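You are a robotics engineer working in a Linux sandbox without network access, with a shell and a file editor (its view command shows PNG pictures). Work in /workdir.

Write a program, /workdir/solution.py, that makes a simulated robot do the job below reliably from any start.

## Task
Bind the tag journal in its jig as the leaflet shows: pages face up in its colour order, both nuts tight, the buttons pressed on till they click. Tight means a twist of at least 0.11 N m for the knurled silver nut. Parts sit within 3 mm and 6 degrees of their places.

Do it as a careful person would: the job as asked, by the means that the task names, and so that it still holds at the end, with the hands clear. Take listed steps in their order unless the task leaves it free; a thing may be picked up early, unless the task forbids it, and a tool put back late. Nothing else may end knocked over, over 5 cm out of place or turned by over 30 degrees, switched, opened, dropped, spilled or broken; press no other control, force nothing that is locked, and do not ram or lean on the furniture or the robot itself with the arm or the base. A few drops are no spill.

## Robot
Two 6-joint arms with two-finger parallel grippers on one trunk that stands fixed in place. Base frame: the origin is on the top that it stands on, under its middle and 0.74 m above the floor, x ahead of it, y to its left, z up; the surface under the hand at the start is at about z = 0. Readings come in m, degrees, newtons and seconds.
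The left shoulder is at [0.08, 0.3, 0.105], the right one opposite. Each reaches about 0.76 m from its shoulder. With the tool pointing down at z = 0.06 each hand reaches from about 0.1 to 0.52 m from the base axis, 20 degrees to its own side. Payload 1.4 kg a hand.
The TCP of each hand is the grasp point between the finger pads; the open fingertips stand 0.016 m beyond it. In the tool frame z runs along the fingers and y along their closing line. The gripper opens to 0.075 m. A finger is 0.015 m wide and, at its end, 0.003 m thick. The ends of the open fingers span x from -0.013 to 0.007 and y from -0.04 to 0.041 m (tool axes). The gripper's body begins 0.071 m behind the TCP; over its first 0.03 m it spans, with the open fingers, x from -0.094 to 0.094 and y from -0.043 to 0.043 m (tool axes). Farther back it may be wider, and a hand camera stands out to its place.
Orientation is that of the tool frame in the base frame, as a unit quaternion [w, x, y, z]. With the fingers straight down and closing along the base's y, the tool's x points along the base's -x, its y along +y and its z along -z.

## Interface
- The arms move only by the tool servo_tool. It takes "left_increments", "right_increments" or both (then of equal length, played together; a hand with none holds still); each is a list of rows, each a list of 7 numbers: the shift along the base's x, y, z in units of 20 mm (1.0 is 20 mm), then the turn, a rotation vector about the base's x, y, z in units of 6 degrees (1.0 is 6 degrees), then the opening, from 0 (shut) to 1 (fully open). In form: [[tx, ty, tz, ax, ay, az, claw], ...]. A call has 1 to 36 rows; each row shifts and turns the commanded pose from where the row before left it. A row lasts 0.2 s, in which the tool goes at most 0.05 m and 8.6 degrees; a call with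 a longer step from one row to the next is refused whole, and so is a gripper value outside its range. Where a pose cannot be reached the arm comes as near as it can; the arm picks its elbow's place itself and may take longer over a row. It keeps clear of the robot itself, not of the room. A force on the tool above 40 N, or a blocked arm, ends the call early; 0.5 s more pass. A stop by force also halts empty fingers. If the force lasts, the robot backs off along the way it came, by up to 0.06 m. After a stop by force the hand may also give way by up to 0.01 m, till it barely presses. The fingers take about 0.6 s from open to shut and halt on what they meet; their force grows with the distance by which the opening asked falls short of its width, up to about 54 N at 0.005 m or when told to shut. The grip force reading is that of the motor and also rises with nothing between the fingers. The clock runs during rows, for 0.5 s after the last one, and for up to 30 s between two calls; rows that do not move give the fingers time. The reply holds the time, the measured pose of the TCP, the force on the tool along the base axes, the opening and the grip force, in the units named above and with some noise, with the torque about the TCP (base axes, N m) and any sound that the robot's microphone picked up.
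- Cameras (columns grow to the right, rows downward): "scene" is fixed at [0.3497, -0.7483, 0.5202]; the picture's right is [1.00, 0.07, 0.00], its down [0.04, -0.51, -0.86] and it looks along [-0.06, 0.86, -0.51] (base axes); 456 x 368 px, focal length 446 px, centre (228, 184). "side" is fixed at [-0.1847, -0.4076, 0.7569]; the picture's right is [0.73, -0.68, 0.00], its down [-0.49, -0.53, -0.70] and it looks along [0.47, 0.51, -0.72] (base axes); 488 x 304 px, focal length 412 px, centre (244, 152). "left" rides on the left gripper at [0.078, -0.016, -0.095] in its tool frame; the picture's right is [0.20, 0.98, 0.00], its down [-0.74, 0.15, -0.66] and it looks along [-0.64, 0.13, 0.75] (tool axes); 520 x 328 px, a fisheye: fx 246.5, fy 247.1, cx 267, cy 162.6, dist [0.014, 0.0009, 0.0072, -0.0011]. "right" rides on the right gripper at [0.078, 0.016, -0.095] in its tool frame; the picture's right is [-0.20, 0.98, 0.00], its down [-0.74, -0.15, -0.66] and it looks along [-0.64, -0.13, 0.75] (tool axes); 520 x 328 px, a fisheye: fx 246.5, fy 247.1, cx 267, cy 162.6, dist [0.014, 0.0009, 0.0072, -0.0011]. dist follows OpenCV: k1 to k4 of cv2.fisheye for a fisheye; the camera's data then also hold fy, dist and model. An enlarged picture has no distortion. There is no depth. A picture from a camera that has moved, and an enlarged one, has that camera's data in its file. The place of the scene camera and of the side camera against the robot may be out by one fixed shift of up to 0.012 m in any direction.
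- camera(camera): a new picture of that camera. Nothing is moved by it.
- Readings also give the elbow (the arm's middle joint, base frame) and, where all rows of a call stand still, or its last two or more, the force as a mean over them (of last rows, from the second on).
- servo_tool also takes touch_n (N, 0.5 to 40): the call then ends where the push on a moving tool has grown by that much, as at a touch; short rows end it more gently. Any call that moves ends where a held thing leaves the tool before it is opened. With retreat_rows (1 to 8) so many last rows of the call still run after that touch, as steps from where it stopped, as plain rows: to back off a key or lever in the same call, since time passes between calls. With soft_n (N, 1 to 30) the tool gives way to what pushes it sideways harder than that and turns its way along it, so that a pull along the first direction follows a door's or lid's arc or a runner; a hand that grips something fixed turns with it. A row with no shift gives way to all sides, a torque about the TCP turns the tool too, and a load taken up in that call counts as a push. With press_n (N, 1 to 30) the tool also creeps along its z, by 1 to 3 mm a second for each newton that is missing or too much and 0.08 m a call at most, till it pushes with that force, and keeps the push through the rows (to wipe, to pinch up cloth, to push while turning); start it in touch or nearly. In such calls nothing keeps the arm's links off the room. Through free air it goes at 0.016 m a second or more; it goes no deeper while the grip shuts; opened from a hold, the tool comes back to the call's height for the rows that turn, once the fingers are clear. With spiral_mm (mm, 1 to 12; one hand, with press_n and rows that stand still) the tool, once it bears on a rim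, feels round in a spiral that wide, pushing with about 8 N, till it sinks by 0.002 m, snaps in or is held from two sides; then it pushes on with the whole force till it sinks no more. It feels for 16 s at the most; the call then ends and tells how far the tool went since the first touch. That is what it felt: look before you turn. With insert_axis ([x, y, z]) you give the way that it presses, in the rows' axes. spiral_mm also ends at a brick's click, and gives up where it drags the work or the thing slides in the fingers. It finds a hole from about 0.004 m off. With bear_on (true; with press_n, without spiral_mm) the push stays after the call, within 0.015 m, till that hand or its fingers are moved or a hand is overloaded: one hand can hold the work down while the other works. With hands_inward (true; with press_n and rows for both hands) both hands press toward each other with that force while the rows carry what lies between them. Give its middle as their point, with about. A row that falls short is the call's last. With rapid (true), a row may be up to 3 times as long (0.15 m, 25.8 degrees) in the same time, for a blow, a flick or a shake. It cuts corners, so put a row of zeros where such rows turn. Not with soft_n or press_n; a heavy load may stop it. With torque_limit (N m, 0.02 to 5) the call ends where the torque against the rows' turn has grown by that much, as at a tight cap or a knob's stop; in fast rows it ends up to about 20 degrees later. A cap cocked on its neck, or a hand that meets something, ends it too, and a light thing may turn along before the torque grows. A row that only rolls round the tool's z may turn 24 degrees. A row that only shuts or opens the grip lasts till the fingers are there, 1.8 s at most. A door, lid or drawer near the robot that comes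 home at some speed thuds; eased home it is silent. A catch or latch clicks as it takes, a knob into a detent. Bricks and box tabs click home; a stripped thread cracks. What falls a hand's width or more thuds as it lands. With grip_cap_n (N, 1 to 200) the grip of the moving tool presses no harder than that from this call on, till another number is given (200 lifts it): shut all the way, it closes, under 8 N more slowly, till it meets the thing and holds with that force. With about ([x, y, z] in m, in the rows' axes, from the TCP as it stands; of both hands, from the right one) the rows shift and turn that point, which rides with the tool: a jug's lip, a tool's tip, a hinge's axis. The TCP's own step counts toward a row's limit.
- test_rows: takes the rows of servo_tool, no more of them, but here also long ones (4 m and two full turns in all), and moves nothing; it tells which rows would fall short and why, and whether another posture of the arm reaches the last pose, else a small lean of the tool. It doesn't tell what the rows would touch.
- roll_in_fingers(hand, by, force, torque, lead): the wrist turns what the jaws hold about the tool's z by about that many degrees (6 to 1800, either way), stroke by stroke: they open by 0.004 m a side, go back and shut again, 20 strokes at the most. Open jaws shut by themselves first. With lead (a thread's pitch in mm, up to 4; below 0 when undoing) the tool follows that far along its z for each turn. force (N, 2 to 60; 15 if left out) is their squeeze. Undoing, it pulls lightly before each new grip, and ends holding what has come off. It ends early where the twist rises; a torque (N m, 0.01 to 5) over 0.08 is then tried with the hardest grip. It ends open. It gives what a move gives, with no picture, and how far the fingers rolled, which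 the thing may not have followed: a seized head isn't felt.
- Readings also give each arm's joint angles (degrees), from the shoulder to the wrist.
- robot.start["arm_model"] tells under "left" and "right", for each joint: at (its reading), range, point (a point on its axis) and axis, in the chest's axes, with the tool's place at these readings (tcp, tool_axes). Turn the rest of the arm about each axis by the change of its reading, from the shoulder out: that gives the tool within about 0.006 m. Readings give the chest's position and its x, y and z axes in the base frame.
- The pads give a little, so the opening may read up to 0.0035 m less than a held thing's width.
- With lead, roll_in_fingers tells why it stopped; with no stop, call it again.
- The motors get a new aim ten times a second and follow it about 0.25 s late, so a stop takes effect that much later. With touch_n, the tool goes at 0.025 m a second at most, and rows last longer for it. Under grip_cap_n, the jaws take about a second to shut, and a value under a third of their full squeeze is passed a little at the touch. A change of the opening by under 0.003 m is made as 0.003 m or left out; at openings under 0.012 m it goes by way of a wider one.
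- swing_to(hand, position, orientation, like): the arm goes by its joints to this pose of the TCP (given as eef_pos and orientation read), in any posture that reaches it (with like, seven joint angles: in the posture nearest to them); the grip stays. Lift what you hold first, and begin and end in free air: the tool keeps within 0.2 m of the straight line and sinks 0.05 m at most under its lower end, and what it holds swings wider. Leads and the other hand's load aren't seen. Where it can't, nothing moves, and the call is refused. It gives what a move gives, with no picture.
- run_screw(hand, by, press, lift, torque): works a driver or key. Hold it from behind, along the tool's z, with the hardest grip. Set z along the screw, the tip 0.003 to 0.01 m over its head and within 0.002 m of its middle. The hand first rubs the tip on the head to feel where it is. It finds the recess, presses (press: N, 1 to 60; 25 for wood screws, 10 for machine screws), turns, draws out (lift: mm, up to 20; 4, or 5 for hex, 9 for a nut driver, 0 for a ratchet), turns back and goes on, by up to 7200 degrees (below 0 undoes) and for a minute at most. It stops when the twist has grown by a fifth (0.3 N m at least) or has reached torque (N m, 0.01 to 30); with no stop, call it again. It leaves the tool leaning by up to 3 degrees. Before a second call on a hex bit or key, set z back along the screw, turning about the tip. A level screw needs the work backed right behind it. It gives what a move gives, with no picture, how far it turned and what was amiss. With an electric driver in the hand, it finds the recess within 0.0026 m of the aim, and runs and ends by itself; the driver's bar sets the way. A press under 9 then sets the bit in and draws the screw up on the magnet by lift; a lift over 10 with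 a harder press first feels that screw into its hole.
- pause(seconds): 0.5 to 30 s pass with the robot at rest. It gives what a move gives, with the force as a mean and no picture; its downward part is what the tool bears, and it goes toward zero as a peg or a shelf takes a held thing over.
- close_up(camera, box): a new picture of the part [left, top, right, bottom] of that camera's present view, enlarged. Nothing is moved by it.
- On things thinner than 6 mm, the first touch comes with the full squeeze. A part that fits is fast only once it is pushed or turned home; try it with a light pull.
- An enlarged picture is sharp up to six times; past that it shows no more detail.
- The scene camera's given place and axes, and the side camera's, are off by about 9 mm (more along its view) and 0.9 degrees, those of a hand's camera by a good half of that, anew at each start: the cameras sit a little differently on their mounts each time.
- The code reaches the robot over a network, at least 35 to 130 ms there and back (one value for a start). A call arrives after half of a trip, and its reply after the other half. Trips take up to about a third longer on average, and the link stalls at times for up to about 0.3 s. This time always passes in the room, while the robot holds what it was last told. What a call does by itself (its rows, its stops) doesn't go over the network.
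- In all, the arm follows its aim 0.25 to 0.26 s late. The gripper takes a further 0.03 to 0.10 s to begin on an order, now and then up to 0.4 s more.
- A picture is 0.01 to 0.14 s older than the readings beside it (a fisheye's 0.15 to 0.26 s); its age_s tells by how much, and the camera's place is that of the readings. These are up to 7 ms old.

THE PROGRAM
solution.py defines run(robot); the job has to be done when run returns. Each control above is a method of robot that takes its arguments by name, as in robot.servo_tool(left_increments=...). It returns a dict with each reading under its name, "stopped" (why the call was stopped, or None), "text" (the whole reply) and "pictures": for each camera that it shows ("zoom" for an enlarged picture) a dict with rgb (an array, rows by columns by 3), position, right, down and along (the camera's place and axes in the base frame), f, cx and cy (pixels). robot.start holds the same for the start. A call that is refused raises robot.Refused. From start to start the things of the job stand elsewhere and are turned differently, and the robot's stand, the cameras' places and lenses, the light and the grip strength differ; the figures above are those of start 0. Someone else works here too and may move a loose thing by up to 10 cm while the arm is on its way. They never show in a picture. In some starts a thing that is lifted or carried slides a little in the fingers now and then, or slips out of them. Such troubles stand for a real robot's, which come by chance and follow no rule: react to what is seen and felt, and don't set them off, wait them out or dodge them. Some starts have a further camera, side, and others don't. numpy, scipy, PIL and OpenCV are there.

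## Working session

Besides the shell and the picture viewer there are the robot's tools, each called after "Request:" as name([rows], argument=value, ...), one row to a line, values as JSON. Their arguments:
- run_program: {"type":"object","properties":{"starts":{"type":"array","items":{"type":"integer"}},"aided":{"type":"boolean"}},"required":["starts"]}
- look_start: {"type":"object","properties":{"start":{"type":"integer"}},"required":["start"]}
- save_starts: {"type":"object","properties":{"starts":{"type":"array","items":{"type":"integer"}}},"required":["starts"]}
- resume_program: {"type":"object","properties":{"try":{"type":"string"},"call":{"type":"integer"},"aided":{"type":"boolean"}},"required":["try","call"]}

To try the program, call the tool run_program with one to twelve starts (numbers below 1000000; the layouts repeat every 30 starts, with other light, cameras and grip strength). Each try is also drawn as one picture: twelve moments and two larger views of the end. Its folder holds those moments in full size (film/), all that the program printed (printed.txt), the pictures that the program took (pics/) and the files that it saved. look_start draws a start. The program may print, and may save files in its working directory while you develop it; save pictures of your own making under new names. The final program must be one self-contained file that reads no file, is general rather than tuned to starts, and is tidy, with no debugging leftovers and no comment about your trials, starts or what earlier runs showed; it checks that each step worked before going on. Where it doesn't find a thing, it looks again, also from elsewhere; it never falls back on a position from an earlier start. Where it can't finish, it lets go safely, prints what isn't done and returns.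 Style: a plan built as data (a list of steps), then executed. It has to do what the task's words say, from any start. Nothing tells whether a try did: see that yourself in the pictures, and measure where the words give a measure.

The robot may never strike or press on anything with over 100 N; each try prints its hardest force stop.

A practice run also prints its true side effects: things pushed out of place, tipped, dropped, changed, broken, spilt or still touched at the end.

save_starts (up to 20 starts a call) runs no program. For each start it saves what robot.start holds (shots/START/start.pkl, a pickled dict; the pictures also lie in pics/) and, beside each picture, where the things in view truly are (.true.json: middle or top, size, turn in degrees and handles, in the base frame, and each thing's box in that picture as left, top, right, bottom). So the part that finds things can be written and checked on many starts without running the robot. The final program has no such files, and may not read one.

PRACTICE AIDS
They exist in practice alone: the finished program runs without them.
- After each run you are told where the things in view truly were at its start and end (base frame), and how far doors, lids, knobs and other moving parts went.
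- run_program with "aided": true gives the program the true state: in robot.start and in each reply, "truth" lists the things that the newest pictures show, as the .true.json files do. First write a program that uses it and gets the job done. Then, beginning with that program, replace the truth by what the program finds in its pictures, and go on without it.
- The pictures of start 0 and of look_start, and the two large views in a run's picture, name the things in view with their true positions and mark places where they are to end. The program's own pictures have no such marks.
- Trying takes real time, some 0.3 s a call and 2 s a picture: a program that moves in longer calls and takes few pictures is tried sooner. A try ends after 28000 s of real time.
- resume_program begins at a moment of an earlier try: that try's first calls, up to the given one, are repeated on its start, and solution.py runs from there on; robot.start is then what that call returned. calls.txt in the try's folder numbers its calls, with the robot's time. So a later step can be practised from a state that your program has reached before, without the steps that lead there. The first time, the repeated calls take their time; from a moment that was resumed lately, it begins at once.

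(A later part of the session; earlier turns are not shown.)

Request:
run_program(starts=[1006,257,258,259,260,261,262,263,264,325,267,272], aided=true)

```text
start 1006: the program ran to its end; ended at 1964 s after 982 calls; force stops 0; side effects: none; picture: runs/044_start1006/film.png
truly, at the start (base frame, m): black tag page middle [0.243, 0.095, 0.02], turned -90.0 degrees; brown spacer strip middle [0.233, -0.02, 0.019], turned -90.0 degrees; pink tag page middle [0.338, -0.395, 0.02], turned -90.0 degrees; brown spacer strip middle [0.233, -0.076, 0.019], turned -90.0 degrees; cream tag page middle [0.433, -0.055, 0.02], turned -90.0 degrees; brown spacer strip middle [0.233, -0.132, 0.019], turned -90.0 degrees; teal tag page middle [0.338, 0.095, 0.02], turned -90.0 degrees; brown spacer strip middle [0.233, -0.188, 0.019], turned -90.0 degrees; yellow tag page middle [0.338, -0.055, 0.02], turned -90.0 degrees; brown spacer strip middle [0.233, -0.244, 0.019], turned -90.0 degrees; purple tag page middle [0.433, 0.095, 0.02], turned -90.0 degrees; brown spacer strip middle [0.233, -0.3, 0.019], turned -90.0 degrees; red front cover middle [0.433, -0.395, 0.022], turned -90.0 degrees; brass binding bar middle [0.233, -0.38, 0.019], turned -90.0 degrees; knurled silver nut middle [0.173, -0.586, 0.006], turned 9.0 degrees; knurled silver nut middle [0.174, -0.358, 0.009], turned -20.0 degrees
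truly, at the end (base frame, m): black tag page middle [0.348, -0.22, 0.016], turned -91.0 degrees; brown spacer strip middle [0.349, -0.167, 0.017], turned -91.0 degrees; pink tag page middle [0.348, -0.221, 0.021], turned -91.0 degrees; brown spacer strip middle [0.349, -0.167, 0.022], turned -91.0 degrees; cream tag page middle [0.348, -0.221, 0.027], turned -91.0 degrees; brown spacer strip middle [0.349, -0.167, 0.027], turned -91.0 degrees; teal tag page middle [0.348, -0.221, 0.032], turned -91.0 degrees; brown spacer strip middle [0.349, -0.168, 0.033], turned -91.0 degrees; yellow tag page middle [0.349, -0.221, 0.037], turned -90.0 degrees; brown spacer strip middle [0.349, -0.168, 0.038], turned -90.0 degrees; purple tag page middle [0.348, -0.221, 0.043], turned -91.0 degrees; brown spacer strip middle [0.349, -0.167, 0.043], turned -91.0 degrees; red front cover middle [0.348, -0.22, 0.05], turned -90.0 degrees; brass binding bar middle [0.348, -0.166, 0.05], turned 89.0 degrees; knurled silver nut middle [0.367, -0.167, 0.057], turned -28.0 degrees; knurled silver nut middle [0.331, -0.167, 0.057], turned 115.0 degrees
thread the teal page on the posts: the teal page sits awkwardly in the fingers
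The journal is bound.

start 257: the program ran to its end; ended at 1944 s after 1023 calls; force stops 0; side effects: none; picture: runs/044_start257/film.png
truly, at the start (base frame, m): black tag page middle [0.193, 0.245, 0.02], turned -90.0 degrees; brown spacer strip middle [0.183, 0.13, 0.019], turned -90.0 degrees; pink tag page middle [0.288, -0.245, 0.02], turned -90.0 degrees; brown spacer strip middle [0.183, 0.074, 0.019], turned -90.0 degrees; cream tag page middle [0.383, 0.095, 0.02], turned -90.0 degrees; brown spacer strip middle [0.183, 0.018, 0.019], turned -90.0 degrees; teal tag page middle [0.288, 0.245, 0.02], turned -90.0 degrees; brown spacer strip middle [0.183, -0.038, 0.019], turned -90.0 degrees; yellow tag page middle [0.288, 0.095, 0.02], turned -90.0 degrees; brown spacer strip middle [0.183, -0.094, 0.019], turned -90.0 degrees; purple tag page middle [0.383, 0.245, 0.02], turned -90.0 degrees; brown spacer strip middle [0.183, -0.15, 0.019], turned -90.0 degrees; red front cover middle [0.383, -0.245, 0.022], turned -90.0 degrees; brass binding bar middle [0.183, -0.23, 0.019], turned -90.0 degrees; knurled silver nut middle [0.188, -0.404, 0.015], turned -139.0 degrees; knurled silver nut middle [0.016, -0.096, 0.006], turned 35.0 degrees
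truly, at the end (base frame, m): black tag page middle [0.298, -0.07, 0.016], turned -90.0 degrees; brown spacer strip middle [0.299, -0.017, 0.017], turned -90.0 degrees; pink tag page middle [0.297, -0.071, 0.021], turned -91.0 degrees; brown spacer strip middle [0.299, -0.017, 0.022], turned -91.0 degrees; cream tag page middle [0.299, -0.07, 0.027], turned -91.0 degrees; brown spacer strip middle [0.299, -0.017, 0.027], turned -91.0 degrees; teal tag page middle [0.297, -0.07, 0.032], turned -91.0 degrees; brown spacer strip middle [0.298, -0.017, 0.033], turned -90.0 degrees; yellow tag page middle [0.298, -0.071, 0.037], turned -91.0 degrees; brown spacer strip middle [0.298, -0.017, 0.038], turned -90.0 degrees; purple tag page middle [0.298, -0.071, 0.043], turned -91.0 degrees; brown spacer strip middle [0.298, -0.017, 0.043], turned -91.0 degrees; red front cover middle [0.297, -0.069, 0.05], turned -91.0 degrees; brass binding bar middle [0.298, -0.016, 0.05], turned -91.0 degrees; knurled silver nut middle [0.317, -0.017, 0.057], turned 64.0 degrees; knurled silver nut middle [0.281, -0.016, 0.057], turned -111.0 degrees
thread the pink page on the posts: the pink page slipped out of the fingers
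thread the pink page on the posts: the pink page slipped out of the fingers
thread the red cover on the posts: the red cover slipped out of the fingers
The journal is bound.

start 258: the program ran to its end; ended at 1509 s after 876 calls; force stops 0; side effects: none; picture: runs/044_start258/film.png
truly, at the start (base frame, m): black tag page middle [0.243, 0.395, 0.02], turned -90.0 degrees; brown spacer strip middle [0.233, 0.28, 0.019], turned -90.0 degrees; pink tag page middle [0.338, -0.095, 0.02], turned -90.0 degrees; brown spacer strip middle [0.233, 0.224, 0.019], turned -90.0 degrees; cream tag page middle [0.433, 0.245, 0.02], turned -90.0 degrees; brown spacer strip middle [0.233, 0.168, 0.019], turned -90.0 degrees; teal tag page middle [0.338, 0.395, 0.02], turned -90.0 degrees; brown spacer strip middle [0.233, 0.112, 0.019], turned -90.0 degrees; yellow tag page middle [0.338, 0.245, 0.02], turned -90.0 degrees; brown spacer strip middle [0.233, 0.056, 0.019], turned -90.0 degrees; purple tag page middle [0.433, 0.395, 0.02], turned -90.0 degrees; brown spacer strip middle [0.233, 0.0, 0.019], turned -90.0 degrees; red front cover middle [0.433, -0.095, 0.022], turned -90.0 degrees; brass binding bar middle [0.233, -0.08, 0.019], turned -90.0 degrees; knurled silver nut middle [0.204, -0.244, 0.015], turned -84.0 degrees; knurled silver nut middle [0.205, -0.04, 0.015], turned 40.0 degrees
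truly, at the end (base frame, m): black tag page middle [0.349, 0.08, 0.016], turned -90.0 degrees; brown spacer strip middle [0.348, 0.133, 0.017], turned -90.0 degrees; pink tag page middle [0.349, 0.08, 0.021], turned -90.0 degrees; brown spacer strip middle [0.349, 0.133, 0.022], turned -90.0 degrees; cream tag page middle [0.348, 0.079, 0.027], turned -91.0 degrees; brown spacer strip middle [0.349, 0.133, 0.027], turned -91.0 degrees; teal tag page middle [0.348, 0.079, 0.032], turned -91.0 degrees; brown spacer strip middle [0.349, 0.133, 0.033], turned -90.0 degrees; yellow tag page middle [0.349, 0.079, 0.037], turned -90.0 degrees; brown spacer strip middle [0.349, 0.133, 0.038], turned -91.0 degrees; purple tag page middle [0.348, 0.079, 0.043], turned -91.0 degrees; brown spacer strip middle [0.349, 0.133, 0.043], turned -91.0 degrees; red front cover middle [0.348, 0.081, 0.05], turned -91.0 degrees; brass binding bar middle [0.348, 0.134, 0.05], turned -91.0 degrees; knurled silver nut middle [0.367, 0.133, 0.057], turned -116.0 degrees; knurled silver nut middle [0.331, 0.134, 0.057], turned 125.0 degrees
The journal is bound.

start 259: the program ran to its end; ended at 1543 s after 860 calls; force stops 0; side effects: none; picture: runs/044_start259/film.png
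truly, at the start (base frame, m): black tag page middle [0.243, 0.295, 0.02], turned -90.0 degrees; brown spacer strip middle [0.233, 0.18, 0.019], turned -90.0 degrees; pink tag page middle [0.338, -0.195, 0.02], turned -90.0 degrees; brown spacer strip middle [0.233, 0.124, 0.019], turned -90.0 degrees; cream tag page middle [0.433, 0.145, 0.02], turned -90.0 degrees; brown spacer strip middle [0.233, 0.068, 0.019], turned -90.0 degrees; teal tag page middle [0.338, 0.295, 0.02], turned -90.0 degrees; brown spacer strip middle [0.233, 0.012, 0.019], turned -90.0 degrees; yellow tag page middle [0.338, 0.145, 0.02], turned -90.0 degrees; brown spacer strip middle [0.233, -0.044, 0.019], turned -90.0 degrees; purple tag page middle [0.433, 0.295, 0.02], turned -90.0 degrees; brown spacer strip middle [0.233, -0.1, 0.019], turned -90.0 degrees; red front cover middle [0.433, -0.195, 0.022], turned -90.0 degrees; brass binding bar middle [0.233, -0.18, 0.019], turned -90.0 degrees; knurled silver nut middle [0.14, -0.22, 0.006], turned -60.0 degrees; knurled silver nut middle [0.196, -0.24, 0.015], turned -9.0 degrees
truly, at the end (base frame, m): black tag page middle [0.349, -0.02, 0.016], turned -89.0 degrees; brown spacer strip middle [0.349, 0.034, 0.017], turned -91.0 degrees; pink tag page middle [0.348, -0.02, 0.021], turned -91.0 degrees; brown spacer strip middle [0.348, 0.034, 0.022], turned -89.0 degrees; cream tag page middle [0.349, -0.02, 0.027], turned -89.0 degrees; brown spacer strip middle [0.349, 0.034, 0.027], turned -90.0 degrees; teal tag page middle [0.349, -0.02, 0.032], turned -90.0 degrees; brown spacer strip middle [0.349, 0.033, 0.033], turned -90.0 degrees; yellow tag page middle [0.348, -0.02, 0.037], turned -91.0 degrees; brown spacer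 strip middle [0.349, 0.033, 0.038], turned -91.0 degrees; purple tag page middle [0.349, -0.02, 0.043], turned -90.0 degrees; brown spacer strip middle [0.349, 0.033, 0.043], turned -91.0 degrees; red front cover middle [0.348, -0.019, 0.05], turned -91.0 degrees; brass binding bar middle [0.348, 0.034, 0.05], turned -91.0 degrees; knurled silver nut middle [0.331, 0.034, 0.057], turned 107.0 degrees; knurled silver nut middle [0.367, 0.033, 0.057], turned 168.0 degrees
The journal is bound.

start 260: the program ran to its end; ended at 1675 s after 877 calls; force stops 0; side effects: none; picture: runs/044_start260/film.png
truly, at the start (base frame, m): black tag page middle [0.243, 0.195, 0.02], turned -90.0 degrees; brown spacer strip middle [0.233, 0.08, 0.019], turned -90.0 degrees; pink tag page middle [0.338, -0.295, 0.02], turned -90.0 degrees; brown spacer strip middle [0.233, 0.024, 0.019], turned -90.0 degrees; cream tag page middle [0.433, 0.045, 0.02], turned -90.0 degrees; brown spacer strip middle [0.233, -0.032, 0.019], turned -90.0 degrees; teal tag page middle [0.338, 0.195, 0.02], turned -90.0 degrees; brown spacer strip middle [0.233, -0.088, 0.019], turned -90.0 degrees; yellow tag page middle [0.338, 0.045, 0.02], turned -90.0 degrees; brown spacer strip middle [0.233, -0.144, 0.019], turned -90.0 degrees; purple tag page middle [0.433, 0.195, 0.02], turned -90.0 degrees; brown spacer strip middle [0.233, -0.2, 0.019], turned -90.0 degrees; red front cover middle [0.433, -0.295, 0.022], turned -90.0 degrees; brass binding bar middle [0.233, -0.28, 0.019], turned -90.0 degrees; knurled silver nut middle [0.226, -0.511, 0.015], turned 147.0 degrees; knurled silver nut middle [0.164, -0.502, 0.006], turned 49.0 degrees
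truly, at the end (base frame, m): black tag page middle [0.348, -0.119, 0.016], turned -91.0 degrees; brown spacer strip middle [0.349, -0.067, 0.017], turned -91.0 degrees; pink tag page middle [0.348, -0.12, 0.021], turned -90.0 degrees; brown spacer strip middle [0.348, -0.066, 0.022], turned -90.0 degrees; cream tag page middle [0.348, -0.12, 0.027], turned -91.0 degrees; brown spacer strip middle [0.349, -0.067, 0.027], turned -91.0 degrees; teal tag page middle [0.348, -0.12, 0.032], turned -91.0 degrees; brown spacer strip middle [0.348, -0.067, 0.033], turned -90.0 degrees; yellow tag page middle [0.348, -0.12, 0.037], turned -91.0 degrees; brown spacer strip middle [0.349, -0.067, 0.038], turned -91.0 degrees; purple tag page middle [0.348, -0.12, 0.043], turned -91.0 degrees; brown spacer strip middle [0.348, -0.067, 0.043], turned -91.0 degrees; red front cover middle [0.348, -0.119, 0.05], turned -91.0 degrees; brass binding bar middle [0.348, -0.065, 0.05], turned -91.0 degrees; knurled silver nut middle [0.366, -0.066, 0.057], turned -130.0 degrees; knurled silver nut middle [0.33, -0.066, 0.057], turned -10.0 degrees
The journal is bound.

start 261: the program ran to its end; ended at 1690 s after 890 calls; force stops 0; side effects: none; picture: runs/044_start261/film.png
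truly, at the start (base frame, m): black tag page middle [0.193, 0.345, 0.02], turned -90.0 degrees; brown spacer strip middle [0.183, 0.23, 0.019], turned -90.0 degrees; pink tag page middle [0.288, -0.145, 0.02], turned -90.0 degrees; brown spacer strip middle [0.183, 0.174, 0.019], turned -90.0 degrees; cream tag page middle [0.383, 0.195, 0.02], turned -90.0 degrees; brown spacer strip middle [0.183, 0.118, 0.019], turned -90.0 degrees; teal tag page middle [0.288, 0.345, 0.02], turned -90.0 degrees; brown spacer strip middle [0.183, 0.062, 0.019], turned -90.0 degrees; yellow tag page middle [0.288, 0.195, 0.02], turned -90.0 degrees; brown spacer strip middle [0.183, 0.006, 0.019], turned -90.0 degrees; purple tag page middle [0.383, 0.345, 0.02], turned -90.0 degrees; brown spacer strip middle [0.183, -0.05, 0.019], turned -90.0 degrees; red front cover middle [0.383, -0.145, 0.022], turned -90.0 degrees; brass binding bar middle [0.183, -0.13, 0.019], turned -90.0 degrees; knurled silver nut middle [0.215, -0.255, 0.015], turned -127.0 degrees; knurled silver nut middle [0.137, -0.082, 0.015], turned 138.0 degrees
truly, at the end (base frame, m): black tag page middle [0.299, 0.03, 0.016], turned -90.0 degrees; brown spacer strip middle [0.298, 0.083, 0.017], turned -90.0 degrees; pink tag page middle [0.298, 0.029, 0.021], turned -90.0 degrees; brown spacer strip middle [0.299, 0.083, 0.022], turned -90.0 degrees; cream tag page middle [0.299, 0.029, 0.027], turned -90.0 degrees; brown spacer strip middle [0.299, 0.083, 0.027], turned -90.0 degrees; teal tag page middle [0.3, 0.029, 0.032], turned -89.0 degrees; brown spacer strip middle [0.299, 0.082, 0.033], turned -90.0 degrees; yellow tag page middle [0.299, 0.029, 0.037], turned -90.0 degrees; brown spacer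 strip middle [0.299, 0.082, 0.038], turned -90.0 degrees; purple tag page middle [0.299, 0.029, 0.043], turned -90.0 degrees; brown spacer strip middle [0.299, 0.083, 0.043], turned -90.0 degrees; red front cover middle [0.298, 0.03, 0.05], turned -90.0 degrees; brass binding bar middle [0.298, 0.084, 0.05], turned 90.0 degrees; knurled silver nut middle [0.317, 0.083, 0.057], turned -69.0 degrees; knurled silver nut middle [0.281, 0.083, 0.057], turned -165.0 degrees
thread the brass bar on the posts: the brass bar slipped out of the fingers
The journal is bound.

start 262: the program ran to its end; ended at 1711 s after 937 calls; force stops 0; side effects: none; picture: runs/044_start262/film.png
truly, at the start (base frame, m): black tag page middle [0.243, 0.295, 0.02], turned -90.0 degrees; brown spacer strip middle [0.233, 0.18, 0.019], turned -90.0 degrees; pink tag page middle [0.338, -0.195, 0.02], turned -90.0 degrees; brown spacer strip middle [0.233, 0.124, 0.019], turned -90.0 degrees; cream tag page middle [0.433, 0.145, 0.02], turned -90.0 degrees; brown spacer strip middle [0.233, 0.068, 0.019], turned -90.0 degrees; teal tag page middle [0.338, 0.295, 0.02], turned -90.0 degrees; brown spacer strip middle [0.233, 0.012, 0.019], turned -90.0 degrees; yellow tag page middle [0.338, 0.145, 0.02], turned -90.0 degrees; brown spacer strip middle [0.233, -0.044, 0.019], turned -90.0 degrees; purple tag page middle [0.433, 0.295, 0.02], turned -90.0 degrees; brown spacer strip middle [0.233, -0.1, 0.019], turned -90.0 degrees; red front cover middle [0.433, -0.195, 0.022], turned -90.0 degrees; brass binding bar middle [0.233, -0.18, 0.019], turned -90.0 degrees; knurled silver nut middle [0.274, -0.396, 0.015], turned 83.0 degrees; knurled silver nut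 middle [0.119, -0.095, 0.006], turned 95.0 degrees
truly, at the end (base frame, m): black tag page middle [0.348, -0.02, 0.016], turned -91.0 degrees; brown spacer strip middle [0.349, 0.034, 0.017], turned -90.0 degrees; pink tag page middle [0.348, -0.02, 0.021], turned -90.0 degrees; brown spacer strip middle [0.349, 0.033, 0.022], turned -90.0 degrees; cream tag page middle [0.349, -0.02, 0.027], turned -90.0 degrees; brown spacer strip middle [0.349, 0.034, 0.027], turned -90.0 degrees; teal tag page middle [0.349, -0.02, 0.032], turned -90.0 degrees; brown spacer strip middle [0.348, 0.033, 0.033], turned -90.0 degrees; yellow tag page middle [0.349, -0.021, 0.037], turned -90.0 degrees; brown spacer strip middle [0.348, 0.033, 0.038], turned -91.0 degrees; purple tag page middle [0.349, -0.021, 0.043], turned -90.0 degrees; brown spacer strip middle [0.348, 0.033, 0.043], turned -91.0 degrees; red front cover middle [0.348, -0.019, 0.05], turned -90.0 degrees; brass binding bar middle [0.348, 0.034, 0.05], turned -90.0 degrees; knurled silver nut middle [0.367, 0.033, 0.057], turned -11.0 degrees; knurled silver nut middle [0.331, 0.034, 0.057], turned 172.0 degrees
The journal is bound.

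start 263: the program ran to its end; ended at 1558 s after 825 calls; force stops 0; side effects: none; picture: runs/044_start263/film.png
truly, at the start (base frame, m): black tag page middle [0.243, 0.195, 0.02], turned -90.0 degrees; brown spacer strip middle [0.233, 0.08, 0.019], turned -90.0 degrees; pink tag page middle [0.338, -0.295, 0.02], turned -90.0 degrees; brown spacer strip middle [0.233, 0.024, 0.019], turned -90.0 degrees; cream tag page middle [0.433, 0.045, 0.02], turned -90.0 degrees; brown spacer strip middle [0.233, -0.032, 0.019], turned -90.0 degrees; teal tag page middle [0.338, 0.195, 0.02], turned -90.0 degrees; brown spacer strip middle [0.233, -0.088, 0.019], turned -90.0 degrees; yellow tag page middle [0.338, 0.045, 0.02], turned -90.0 degrees; brown spacer strip middle [0.233, -0.144, 0.019], turned -90.0 degrees; purple tag page middle [0.433, 0.195, 0.02], turned -90.0 degrees; brown spacer strip middle [0.233, -0.2, 0.019], turned -90.0 degrees; red front cover middle [0.433, -0.295, 0.022], turned -90.0 degrees; brass binding bar middle [0.233, -0.28, 0.019], turned -90.0 degrees; knurled silver nut middle [0.171, -0.12, 0.006], turned -35.0 degrees; knurled silver nut middle [0.167, -0.301, 0.006], turned 146.0 degrees
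truly, at the end (base frame, m): black tag page middle [0.347, -0.12, 0.016], turned -91.0 degrees; brown spacer strip middle [0.348, -0.067, 0.017], turned -91.0 degrees; pink tag page middle [0.348, -0.12, 0.021], turned -91.0 degrees; brown spacer strip middle [0.348, -0.067, 0.022], turned -91.0 degrees; cream tag page middle [0.347, -0.12, 0.027], turned -91.0 degrees; brown spacer strip middle [0.348, -0.067, 0.027], turned -91.0 degrees; teal tag page middle [0.348, -0.12, 0.032], turned -90.0 degrees; brown spacer strip middle [0.348, -0.067, 0.033], turned -90.0 degrees; yellow tag page middle [0.348, -0.121, 0.037], turned -90.0 degrees; brown spacer strip middle [0.349, -0.067, 0.038], turned -91.0 degrees; purple tag page middle [0.347, -0.12, 0.043], turned -91.0 degrees; brown spacer strip middle [0.348, -0.067, 0.043], turned -89.0 degrees; red front cover middle [0.348, -0.119, 0.05], turned -90.0 degrees; brass binding bar middle [0.348, -0.066, 0.05], turned -91.0 degrees; knurled silver nut middle [0.33, -0.066, 0.057], turned -54.0 degrees; knurled silver nut middle [0.366, -0.067, 0.057], turned 153.0 degrees
The journal is bound.

start 264: the program ran to its end; ended at 1718 s after 937 calls; force stops 0; side effects: none; picture: runs/044_start264/film.png
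truly, at the start (base frame, m): black tag page middle [0.243, 0.295, 0.02], turned -90.0 degrees; brown spacer strip middle [0.233, 0.18, 0.019], turned -90.0 degrees; pink tag page middle [0.338, -0.195, 0.02], turned -90.0 degrees; brown spacer strip middle [0.233, 0.124, 0.019], turned -90.0 degrees; cream tag page middle [0.433, 0.145, 0.02], turned -90.0 degrees; brown spacer strip middle [0.233, 0.068, 0.019], turned -90.0 degrees; teal tag page middle [0.338, 0.295, 0.02], turned -90.0 degrees; brown spacer strip middle [0.233, 0.012, 0.019], turned -90.0 degrees; yellow tag page middle [0.338, 0.145, 0.02], turned -90.0 degrees; brown spacer strip middle [0.233, -0.044, 0.019], turned -90.0 degrees; purple tag page middle [0.433, 0.295, 0.02], turned -90.0 degrees; brown spacer strip middle [0.233, -0.1, 0.019], turned -90.0 degrees; red front cover middle [0.433, -0.195, 0.022], turned -90.0 degrees; brass binding bar middle [0.233, -0.18, 0.019], turned -90.0 degrees; knurled silver nut middle [0.288, -0.377, 0.015], turned -43.0 degrees; large cream button middle [0.422, -0.353, 0.014], turned -147.0 degrees
truly, at the end (base frame, m): black tag page middle [0.349, -0.02, 0.016], turned -90.0 degrees; brown spacer strip middle [0.349, 0.033, 0.017], turned -90.0 degrees; pink tag page middle [0.349, -0.02, 0.021], turned -90.0 degrees; brown spacer strip middle [0.349, 0.033, 0.022], turned -90.0 degrees; cream tag page middle [0.349, -0.02, 0.027], turned -89.0 degrees; brown spacer strip middle [0.349, 0.033, 0.027], turned -89.0 degrees; teal tag page middle [0.349, -0.02, 0.032], turned -90.0 degrees; brown spacer strip middle [0.349, 0.033, 0.033], turned -90.0 degrees; yellow tag page middle [0.349, -0.021, 0.037], turned -90.0 degrees; brown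 spacer strip middle [0.349, 0.033, 0.038], turned -90.0 degrees; purple tag page middle [0.349, -0.021, 0.043], turned -90.0 degrees; brown spacer strip middle [0.348, 0.033, 0.043], turned -89.0 degrees; red front cover middle [0.349, -0.019, 0.05], turned -89.0 degrees; brass binding bar middle [0.348, 0.034, 0.05], turned -90.0 degrees; knurled silver nut middle [0.366, 0.034, 0.057], turned -160.0 degrees; knurled silver nut middle [0.33, 0.034, 0.057], turned 172.0 degrees
The journal is bound.

start 325: the program ran to its end; ended at 1713 s after 927 calls; force stops 0; side effects: none; picture: runs/044_start325/film.png
truly, at the start (base frame, m): black tag page middle [0.243, 0.395, 0.02], turned -90.0 degrees; brown spacer strip middle [0.233, 0.28, 0.019], turned -90.0 degrees; pink tag page middle [0.338, -0.095, 0.02], turned -90.0 degrees; brown spacer strip middle [0.233, 0.224, 0.019], turned -90.0 degrees; cream tag page middle [0.433, 0.245, 0.02], turned -90.0 degrees; brown spacer strip middle [0.233, 0.168, 0.019], turned -90.0 degrees; teal tag page middle [0.338, 0.395, 0.02], turned -90.0 degrees; brown spacer strip middle [0.233, 0.112, 0.019], turned -90.0 degrees; yellow tag page middle [0.338, 0.245, 0.02], turned -90.0 degrees; brown spacer strip middle [0.233, 0.056, 0.019], turned -90.0 degrees; purple tag page middle [0.433, 0.395, 0.02], turned -90.0 degrees; brown spacer strip middle [0.233, 0.0, 0.019], turned -90.0 degrees; red front cover middle [0.433, -0.095, 0.022], turned -90.0 degrees; brass binding bar middle [0.233, -0.08, 0.019], turned -90.0 degrees; knurled silver nut middle [0.234, -0.037, 0.015], turned -137.0 degrees; large cream button middle [0.517, -0.187, 0.013], turned 172.0 degrees
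truly, at the end (base frame, m): black tag page middle [0.348, 0.079, 0.016], turned -91.0 degrees; brown spacer strip middle [0.349, 0.133, 0.017], turned -90.0 degrees; pink tag page middle [0.348, 0.08, 0.021], turned -90.0 degrees; brown spacer strip middle [0.349, 0.133, 0.022], turned -90.0 degrees; cream tag page middle [0.349, 0.079, 0.027], turned -90.0 degrees; brown spacer strip middle [0.348, 0.133, 0.027], turned -91.0 degrees; teal tag page middle [0.349, 0.08, 0.032], turned -90.0 degrees; brown spacer strip middle [0.349, 0.132, 0.033], turned -90.0 degrees; yellow tag page middle [0.348, 0.079, 0.037], turned -90.0 degrees; brown spacer strip middle [0.349, 0.132, 0.038], turned -91.0 degrees; purple tag page middle [0.348, 0.079, 0.043], turned -91.0 degrees; brown spacer strip middle [0.349, 0.132, 0.043], turned -90.0 degrees; red front cover middle [0.347, 0.08, 0.05], turned -91.0 degrees; brass binding bar middle [0.348, 0.134, 0.05], turned -91.0 degrees; knurled silver nut middle [0.331, 0.133, 0.057], turned 54.0 degrees; knurled silver nut middle [0.367, 0.133, 0.057], turned 89.0 degrees
press on the teal button: the teal button has not clicked on, or has come loose again
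The journal is bound.

start 267: the program ran to its end; ended at 1842 s after 913 calls; force stops 0; side effects: none; picture: runs/044_start267/film.png
truly, at the start (base frame, m): black tag page middle [0.243, 0.195, 0.02], turned -90.0 degrees; brown spacer strip middle [0.233, 0.08, 0.019], turned -90.0 degrees; pink tag page middle [0.338, -0.295, 0.02], turned -90.0 degrees; brown spacer strip middle [0.233, 0.024, 0.019], turned -90.0 degrees; cream tag page middle [0.433, 0.045, 0.02], turned -90.0 degrees; brown spacer strip middle [0.233, -0.032, 0.019], turned -90.0 degrees; teal tag page middle [0.338, 0.195, 0.02], turned -90.0 degrees; brown spacer strip middle [0.233, -0.088, 0.019], turned -90.0 degrees; yellow tag page middle [0.338, 0.045, 0.02], turned -90.0 degrees; brown spacer strip middle [0.233, -0.144, 0.019], turned -90.0 degrees; purple tag page middle [0.433, 0.195, 0.02], turned -90.0 degrees; brown spacer strip middle [0.233, -0.2, 0.019], turned -90.0 degrees; red front cover middle [0.433, -0.295, 0.022], turned -90.0 degrees; brass binding bar middle [0.233, -0.28, 0.019], turned -90.0 degrees; knurled silver nut middle [0.163, -0.219, 0.006], turned -66.0 degrees; knurled silver nut middle [0.189, -0.337, 0.015], turned -112.0 degrees
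truly, at the end (base frame, m): black tag page middle [0.347, -0.12, 0.016], turned -91.0 degrees; brown spacer strip middle [0.348, -0.067, 0.017], turned -91.0 degrees; pink tag page middle [0.347, -0.121, 0.021], turned -91.0 degrees; brown spacer strip middle [0.349, -0.067, 0.022], turned -91.0 degrees; cream tag page middle [0.349, -0.12, 0.027], turned -90.0 degrees; brown spacer strip middle [0.348, -0.067, 0.027], turned -90.0 degrees; teal tag page middle [0.349, -0.12, 0.032], turned -90.0 degrees; brown spacer strip middle [0.349, -0.067, 0.033], turned -90.0 degrees; yellow tag page middle [0.349, -0.121, 0.037], turned -90.0 degrees; brown spacer strip middle [0.349, -0.067, 0.038], turned -90.0 degrees; purple tag page middle [0.348, -0.121, 0.043], turned -91.0 degrees; brown spacer strip middle [0.348, -0.067, 0.043], turned -91.0 degrees; red front cover middle [0.347, -0.12, 0.05], turned -91.0 degrees; brass binding bar middle [0.348, -0.066, 0.05], turned -91.0 degrees; knurled silver nut middle [0.33, -0.066, 0.057], turned -78.0 degrees; knurled silver nut middle [0.366, -0.067, 0.057], turned 74.0 degrees
The journal is bound.

start 272: the program ran to its end; ended at 1673 s after 932 calls; force stops 0; side effects: none; picture: runs/044_start272/film.png
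truly, at the start (base frame, m): black tag page middle [0.243, 0.245, 0.02], turned -90.0 degrees; brown spacer strip middle [0.233, 0.13, 0.019], turned -90.0 degrees; pink tag page middle [0.338, -0.245, 0.02], turned -90.0 degrees; brown spacer strip middle [0.233, 0.074, 0.019], turned -90.0 degrees; cream tag page middle [0.433, 0.095, 0.02], turned -90.0 degrees; brown spacer strip middle [0.233, 0.018, 0.019], turned -90.0 degrees; teal tag page middle [0.338, 0.245, 0.02], turned -90.0 degrees; brown spacer strip middle [0.233, -0.038, 0.019], turned -90.0 degrees; yellow tag page middle [0.338, 0.095, 0.02], turned -90.0 degrees; brown spacer strip middle [0.233, -0.094, 0.019], turned -90.0 degrees; purple tag page middle [0.433, 0.245, 0.02], turned -90.0 degrees; brown spacer strip middle [0.233, -0.15, 0.019], turned -90.0 degrees; red front cover middle [0.433, -0.245, 0.022], turned -90.0 degrees; brass binding bar middle [0.233, -0.23, 0.019], turned -90.0 degrees; knurled silver nut middle [0.164, -0.076, 0.006], turned -64.0 degrees; large cream button middle [0.376, -0.481, 0.005], turned 159.0 degrees
truly, at the end (base frame, m): black tag page middle [0.348, -0.071, 0.016], turned -90.0 degrees; brown spacer strip middle [0.349, -0.017, 0.017], turned -90.0 degrees; pink tag page middle [0.349, -0.071, 0.021], turned -90.0 degrees; brown spacer strip middle [0.348, -0.017, 0.022], turned -91.0 degrees; cream tag page middle [0.347, -0.071, 0.027], turned -92.0 degrees; brown spacer strip middle [0.349, -0.017, 0.027], turned -92.0 degrees; teal tag page middle [0.347, -0.071, 0.032], turned -92.0 degrees; brown spacer strip middle [0.348, -0.018, 0.033], turned -91.0 degrees; yellow tag page middle [0.347, -0.071, 0.037], turned -91.0 degrees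; brown spacer strip middle [0.348, -0.018, 0.038], turned -91.0 degrees; purple tag page middle [0.347, -0.071, 0.043], turned -91.0 degrees; brown spacer strip middle [0.348, -0.017, 0.043], turned -91.0 degrees; red front cover middle [0.348, -0.07, 0.05], turned -90.0 degrees; brass binding bar middle [0.348, -0.016, 0.05], turned -91.0 degrees; knurled silver nut middle [0.331, -0.017, 0.057], turned 129.0 degrees; knurled silver nut middle [0.367, -0.017, 0.057], turned -98.0 degrees
thread the brass bar on the posts: the brass bar sticks on the posts
The journal is bound.
```

```bash
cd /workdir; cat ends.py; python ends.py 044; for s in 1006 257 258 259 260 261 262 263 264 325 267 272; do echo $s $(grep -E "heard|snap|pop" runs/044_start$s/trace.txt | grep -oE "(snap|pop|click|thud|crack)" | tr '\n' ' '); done
```

```text
# dev: ends.py RUN -> pics/m.png: the look-over pictures (cover view, largest of the last zooms) of each try
import sys,glob,cv2,numpy as np,json
tiles=[]
for d in sorted(glob.glob(f'runs/{sys.argv[1]}_start*'),key=lambda d:int(d.split('start')[1])):
    z=sorted(glob.glob(d+'/pics/*_zoom.png'),key=lambda f:int(f.split('/')[-1].split('_')[0]))[-9:]
    last=int(z[-1].split('/')[-1].split('_')[0]); z=[f for f in z if int(f.split('/')[-1].split('_')[0])>last-16]
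    a=cv2.imread(min(z,key=lambda f:json.load(open(f[:-4]+'.json'))['f'])); s=390/max(a.shape[:2]); a=cv2.resize(a,None,fx=s,fy=s,interpolation=cv2.INTER_AREA)
    t=np.zeros((390,390,3),np.uint8); t[:a.shape[0],:a.shape[1]]=a
    cv2.putText(t,d.split('start')[1],(4,18),0,.6,(0,255,255),2); tiles.append(t)
while len(tiles)%4: tiles.append(0*tiles[0])
cv2.imwrite('pics/m.png',np.vstack([np.hstack(tiles[i:i+4]) for i in range(0,len(tiles),4)]))
1006 snap snap
257 snap snap
258 snap snap
259 snap snap
260 snap snap
261 snap snap
262 snap snap
263 snap snap
264 snap snap
325 snap snap
267 snap snap
272 snap snap
```

```bash
cd /workdir && grep -n "STEP press" runs/044_start325/trace.txt; awk '/STEP press on the teal/{f=1} /STEP press on the cream/{f=0} f' runs/044_start325/trace.txt | grep -v "wide" | cut -c1-190 | head -130
```

```text
1151:[780] STEP press on the teal button
1248:[859] STEP press on the cream button
[780] STEP press on the teal button
[781]    servo l 25 tool [270.9 460.6 125.4] lag [0.9 0.6 0.4] F [3 2 1] Mz 0.03 op 28.6 0.0
[781]  WAY teal button [ 336.2 -187.3   17.3] [ 0.5  1.1 57.0] right cost 36 z [ -2.2   3.6 -56.8] x [-0.3  0.9] op 36 
[782]    servo r 35 tool [ 335.9 -189.5   86.9] lag [-1.2 -0.5  0.9] F [ 1 -1  1] Mz 0.03 op 75.0 0.0
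[783]    servo r 3 tool [ 336.0 -188.8   86.5] lag [-0.6  0.4 -0.0] F [-3 -1  0] Mz -0.02 op 36.1 0.0
[785]    obs r teal button True q97 sh1.00 chi2 [-1.8  1.9 -3.3  1.2  0.1  0.1] at [ 335.9 -185.3    9.1] L 
[786]    servo r 9 tool [ 336.4 -187.6   46.2] lag [-0.2 -0.5  0.4] F [ 0 -1  2] Mz 0.0 op 36.1 0.0
[787]    obs r teal button True q99 sh1.00 chi1 [-0.5 -0.3  0.3  0.7  0.1  0.1] at [ 335.8 -185.4    9.1] L 
[788]    servo r 11 tool [ 336.4 -187.3   29.7] lag [-0.3 -0.1 -0.2] F [ 0 -1  2] Mz 0.04 op 36.1 0.0
[789]    obs r teal button True q95 sh1.00 chi1 [-0.2 -0.1  0.3  0.7  0.2  0.1] at [ 335.8 -185.5    9.1] L 
[790]    servo r 4 tool [ 335.9 -187.3   27.5] lag [-0.8 -0.1 -0.5] F [ 0 -1  2] Mz 0.06 op 36.1 0.1
[791]    servo r 5 200 tool [ 336.1 -187.6   26.3] lag [-0.2 -0.2 -1.3] F [3 0 0] Mz -0.01 op 16.5 56.8
[792]    servo r 7 tool [ 336.6 -187.6   52.4] lag [ 0.6 -0.1 -2.0] F [ 0  0 -3] Mz 0.02 op 16.5 56.4
[793]    obs r teal button True q100 sh0.99 chi0 [ 0.4  0.2  0.6  0.6 -0.2 -0.1] at [ 0.8  1.2 16.8]  
[795]    servo r 40 tool [330.0  82.8  84.6] lag [-0.7 -1.7 -1.8] F [4 8 2] Mz -0.02 op 16.5 57.3
[796]    obs r teal button True q100 sh0.99 chi0 [ 0.2 -0.1  0.4 -0.4 -0.3  0.0] at [ 0.8  1.2 16.7]  
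[796]    obs r red cover True q100 sh0.23 chi4 [ 1.3 -0.5  0.7 -0.9  0.0 -1.6] at [345.0 135.5  45.7]  T[4,-2,2] y-92 t2
[796]    obs r stud True q81 sh1.00 chi1 [-0.3 -0.6  0.2 -0.4 -0.5  0.0] at [342.8  79.3  50.3]  
[797]    servo r 5 tool [341.4  83.3  83.5] lag [-0.1  2.3  2.4] F [-4 -7 -2] Mz 0.01 op 16.5 56.8
[798]    obs r teal button True q100 sh0.99 chi0 [ 0.0  0.0 -0.0 -0.2 -0.3 -0.0] at [ 0.8  1.1 16.0]  
[798]    obs r red cover True q100 sh0.20 chi18 [ 1.5 -0.3 -0.5 -0.2  0.1 -0.1] at [345.2 135.4  45.7]  T[4,-2,2] y-92 t2
[798]    obs r stud None
[799]    servo r 8 tool [341.2  81.1  75.8] lag [-0.3  0.2 -1.0] F [1 2 0] Mz 0.02 op 16.5 57.0
[800]    obs r teal button True q100 sh0.99 chi0 [ 0.0 -0.0  0.1 -0.2 -0.3 -0.1] at [ 0.8  1.0 15.5]  
[800]    obs r red cover True q100 sh0.21 chi3 [ 0.6 -0.3  0.2 -0.2  0.1 -0.0] at [345.3 135.4  45.7]  T[4,-2,2] y-92 t2
[800]    obs r stud None
[801]    servo r 4 tool [341.4  81.8  75.9] lag [-0.3  0.7  1.3] F [1 1 1] Mz 0.01 op 16.5 57.6
[802]    obs r teal button True q100 sh0.99 chi0 [ 0.0  0.0 -0.0 -0.1 -0.3 -0.1] at [ 0.8  1.0 15.3]  
[802]    obs r red cover True q100 sh0.22 chi1 [ 0.2 -0.2  0.0 -0.2  0.0  0.0] at [345.3 135.5  45.7]  T[4,-2,2] y-92 t2
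[802]    obs r stud None
[803]    servo r 5 tool [342.6  81.0  72.5] lag [ 1.0  0.1 -0.3] F [-2 -2 -2] Mz -0.01 op 16.5 56.7
[804]    servo r 5 tool [342.0  80.7  71.2] lag [ 0.9 -0.3  0.9] F [2 4 2] Mz -0.03 op 16.5 56.7
[805]    servo r 5 tool [342.4  80.8  69.9] lag [ 1.6 -0.4  2.1] F [4 7 6] Mz 0.01 op 16.5 57.0
[806]    servo r 5 tool [342.0  81.2  69.7] lag [ 1.6 -0.1  4.5] F [3 6 7] Mz 0.04 op 16.5 57.6
[807]    servo r 5 tool [342.7  80.5  69.0] lag [ 2.5 -0.7  6.3] F [ 2  6 10] Mz 0.0 op 16.5 56.8
[808]    servo r 5 tool [343.2  80.7  68.2] lag [ 3.6 -0.9  8.0] F [-4 -5  6] Mz 0.02 op 16.5 56.6
[809]    servo r 5 tool [343.6  80.8  67.8] lag [ 4.9 -1.0 10.1] F [-4 -5  8] Mz -0.04 op 16.5 57.4
[809]  SINKS teal button True from [-0.3  0.8  4.2] to [ 2.0 -0.3 -3.9]
[810]    servo r 5 tool [343.7  81.0  67.5] lag [ 6.2 -1.0 11.8] F [ 0  4 15] Mz 0.0 op 16.5 56.4
[811]    servo r 5 tool [344.5  80.8  67.1] lag [ 8.3 -1.2 13.4] F [-4 -4 12] Mz -0.03 op 16.5 56.8
[812]    servo r 5 tool [344.9  81.1  66.5] lag [10.4 -1.1 14.9] F [-3 -4 13] Mz 0.0 op 16.5 56.8
[813]    servo r 5 tool [345.3  81.2  65.4] lag [12.7 -0.8 15.8] F [ 0 -1 16] Mz -0.02 op 16.5 57.1
[814]    servo r 5 tool [346.3  81.6  62.9] lag [15.9 -0.3 15.3] F [ 2  2 15] Mz 0.0 op 16.5 56.8
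[815]    servo r 10 tool [346.0  81.9  66.4] lag [4.4 0.8 0.9] F [3 3 2] Mz -0.01 op 16.5 57.2
[815] PRINT press on the teal button: the teal button has not clicked on, or has come loose again
[816]    servo l 7 tool [270.6 460.7 125.5] lag [-0.4 -0.2  0.1] F [0 0 0] Mz 0.03 op 28.6 0.1
[817]    servo r 36 tool [133.3 -30.7  37.9] lag [ 1.5 -0.5  2.0] F [0 0 2] Mz 0.02 op 16.5 56.4
[818]    obs r teal button True q60/98 sh1.00 chi4/13 [  0.5   0.2   1.7   5.6 -11.9   1.4] at [ 0.3  1.0 14.0]  
[819]    servo r 5 tool [133.3 -31.2  21.2] lag [ 1.9 -1.0 -0.4] F [ 0 -2  1] Mz 0.05 op 16.5 57.6
[820]    servo r 7 tool [132.6 -30.4  18.9] lag [ 1.3 -0.2  2.3] F [ 2  3 10] Mz 0.03 op 16.5 57.2
[821]    servo r 3 tool [132.6 -31.1  16.9] lag [ 0.6 -0.8 -0.7] F [1 1 5] Mz 0.07 op 27.5 0.0
[822]    servo r 7 tool [133.5 -31.1  38.8] lag [ 0.9  0.1 -3.1] F [ 0  0 -3] Mz 0.01 op 27.5 0.1
[823]    obs r teal button True q100 sh1.00 chi5 [ 3.8  1.3 -1.9 -0.6  1.3  4.0] at [134.8 -28.9   4.2]  
[824]    servo r 11 tool [133.1 -32.1  96.2] lag [-0.3 -0.4 -1.9] F [ 0 -1 -2] Mz -0.01 op 27.5 0.0
[825]    servo r 28 tool [ 268.9 -459.6  126.5] lag [-1.2  0.4  1.4] F [ 3 -1  2] Mz -0.01 op 27.5 0.0
[826]  TEST True 13 every row is in reach
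[826]  WAY teal button [134.9 -28.9   9.2] [ 0.8  0.4 57.0] left cost 8 z [ -0.8  -0.4 -57.0] x [1.0 0.2] op 36 
[828]    servo l 45 tool [133.7 -27.4  79.2] lag [-0.4  1.6  1.5] F [0 0 2] Mz 0.0 op 28.6 0.0
[829]    servo l 3 tool [133.9 -27.4  78.7] lag [-0.0  0.8  0.3] F [-1  3  0] Mz -0.02 op 35.6 0.0
[831]    obs l teal button True q96 sh1.00 chi9 [ 3.1  0.1 -4.7  0.6 -0.9  1.3] at [137.2 -29.1   0.1] L 
[832]    servo l 10 tool [135.9 -31.0  36.5] lag [-0.5 -1.8 -0.0] F [0 0 2] Mz 0.01 op 35.6 0.0
[833]    obs l teal button True q99 sh1.00 chi1 [ 0.6  0.2 -0.1  0.3 -0.2  0.9] at [137.4 -29.1   0.0] L 
[834]    servo l 11 tool [136.7 -28.2  20.9] lag [0.0 1.0 0.3] F [0 0 2] Mz 0.03 op 35.6 0.0
[835]    obs l teal button True q100 sh1.00 chi0 [ 0.2 -0.2  0.3  0.3 -0.2  0.6] at [137.4 -29.2   0.1] L 
[836]    servo l 5 tool [136.6 -28.7  18.3] lag [-0.1  0.7 -0.3] F [-1  4  0] Mz -0.01 op 35.6 0.0
[837]    servo l 5 200 tool [136.7 -29.2  18.0] lag [ 0.1 -0.2 -0.4] F [-1  4  0] Mz 0.02 op 16.7 57.2
[838]    servo l 7 tool [137.2 -28.8  43.2] lag [ 0.4  0.4 -2.7] F [ 0  0 -3] Mz 0.01 op 16.7 57.6
[839]    obs l teal button True q100 sh0.99 chi0 [ 0.2  0.7  0.4  0.3 -0.2 -0.1] at [ 1.1 -0.4 17.8]  
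[841]    servo l 39 tool [346.6  90.7  89.3] lag [-2.6 -1.1  1.0] F [ 1 -1  2] Mz -0.03 op 16.7 56.4
[842]    obs l teal button True q99 sh0.99 chi0 [-0.1 -0.2  0.1 -0.4  0.2 -0.1] at [ 1.1 -0.4 17.8]  
[842]    obs l red cover True q100 sh0.33 chi2 [-0.9  0.2 -1.5 -0.3  0.3  0.4] at [344.5 134.7  44.9]  T[4,-1,2] y-91 t2
[842]    obs l stud True q93 sh1.00 chi0 [-0.0  0.0 -0.7  0.5 -0.6  0.0] at [342.8  78.6  49.9]  
[843]    servo l 5 tool [343.6  80.0  84.0] lag [ 0.5 -0.2  1.3] F [-4  3 -1] Mz -0.03 op 16.7 57.0
[844]    obs l teal button True q100 sh0.99 chi0 [-0.1 -0.1  0.1 -0.2  0.1 -0.1] at [ 1.1 -0.4 17.8]  
[844]    obs l red cover True q100 sh0.31 chi1 [-0.2  0.2 -0.5 -0.1  0.1 -0.1] at [344.4 134.6  44.6]  T[4,-1,2] y-91 t2
[844]    obs l stud None
[845]    servo l 7 tool [344.4  80.3  79.8] lag [1.3 0.1 1.3] F [0 1 1] Mz -0.02 op 16.7 57.3
[846]    obs l teal button True q100 sh0.99 chi0 [-0.1 -0.2  0.3 -0.4  0.1 -0.1] at [ 1.2 -0.4 17.8]  
[846]    obs l red cover True q99 sh0.31 chi0 [-0.0 -0.0 -0.1 -0.1  0.0 -0.0] at [344.4 134.6  44.6]  T[4,-1,2] y-91 t2
[846]    obs l stud None
[847]    servo l 5 tool [343.0  80.3  74.5] lag [-0.1  0.1 -2.0] F [ 4 -2  1] Mz -0.04 op 16.7 56.6
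[848]    obs l teal button True q100 sh0.99 chi0 [-0.1 -0.2  0.3 -0.3  0.1 -0.1] at [ 1.2 -0.4 17.7]  
[848]    obs l red cover True q99 sh0.31 chi1 [-0.0 -0.3  0.3 -0.1 -0.0 -0.0] at [344.4 134.6  44.6]  T[4,-1,2] y-91 t2
[848]    obs l stud None
[849]    servo l 5 tool [343.0  80.0  72.5] lag [ 0.1 -0.4 -0.4] F [ 5 -3  1] Mz -0.03 op 16.7 57.2
[850]    servo l 5 tool [343.0  79.8  70.9] lag [ 0.1 -0.6  0.5] F [ 3 -1  1] Mz -0.02 op 16.7 56.7
[851]    servo l 5 tool [343.2  80.2  68.7] lag [ 0.3 -0.4  0.8] F [ 0 -1  1] Mz -0.03 op 16.7 57.4
[851]  SINKS teal button True from [ 0.1 -0.0  1.0] to [ 0.2  0.1 -4.9]
[852]    servo l 5 tool [342.9  80.0  68.2] lag [ 0.2 -0.5  2.3] F [ 3 -1  7] Mz -0.02 op 16.7 57.4
[853]    servo l 5 tool [343.0  79.7  67.9] lag [ 0.3 -0.8  4.0] F [-4  2  6] Mz 0.02 op 16.7 56.6
[854]    servo l 5 tool [342.9  79.1  67.3] lag [ 0.3 -1.6  5.4] F [ 3  0 12] Mz 0.0 op 16.7 57.1
[855]    servo l 5 tool [342.7  78.9  66.5] lag [ 0.1 -2.3  6.7] F [-2  4 14] Mz 0.07 op 16.7 56.9
[856]    servo l 5 tool [342.6  79.6  65.6] lag [-0.2 -2.3  7.7] F [ 2  2 18] Mz 0.05 op 16.7 56.7 heard: snap
[857]    servo l 6 tool [342.6  79.1  67.3] lag [-0.3 -0.9 -0.3] F [-1  2  0] Mz -0.03 op 16.7 56.4
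[858]    servo l 3 tool [343.0  80.1  66.8] lag [ 0.1  0.1 -0.8] F [ 1 -1  1] Mz -0.02 op 27.7 0.1
[859]    servo l 7 tool [343.0  79.5  89.1] lag [ 0.0 -0.6 -2.7] F [ 1  0 -2] Mz 0.01 op 27.7 0.1
[859] STATE 859 (22, 'press on the teal button')
```

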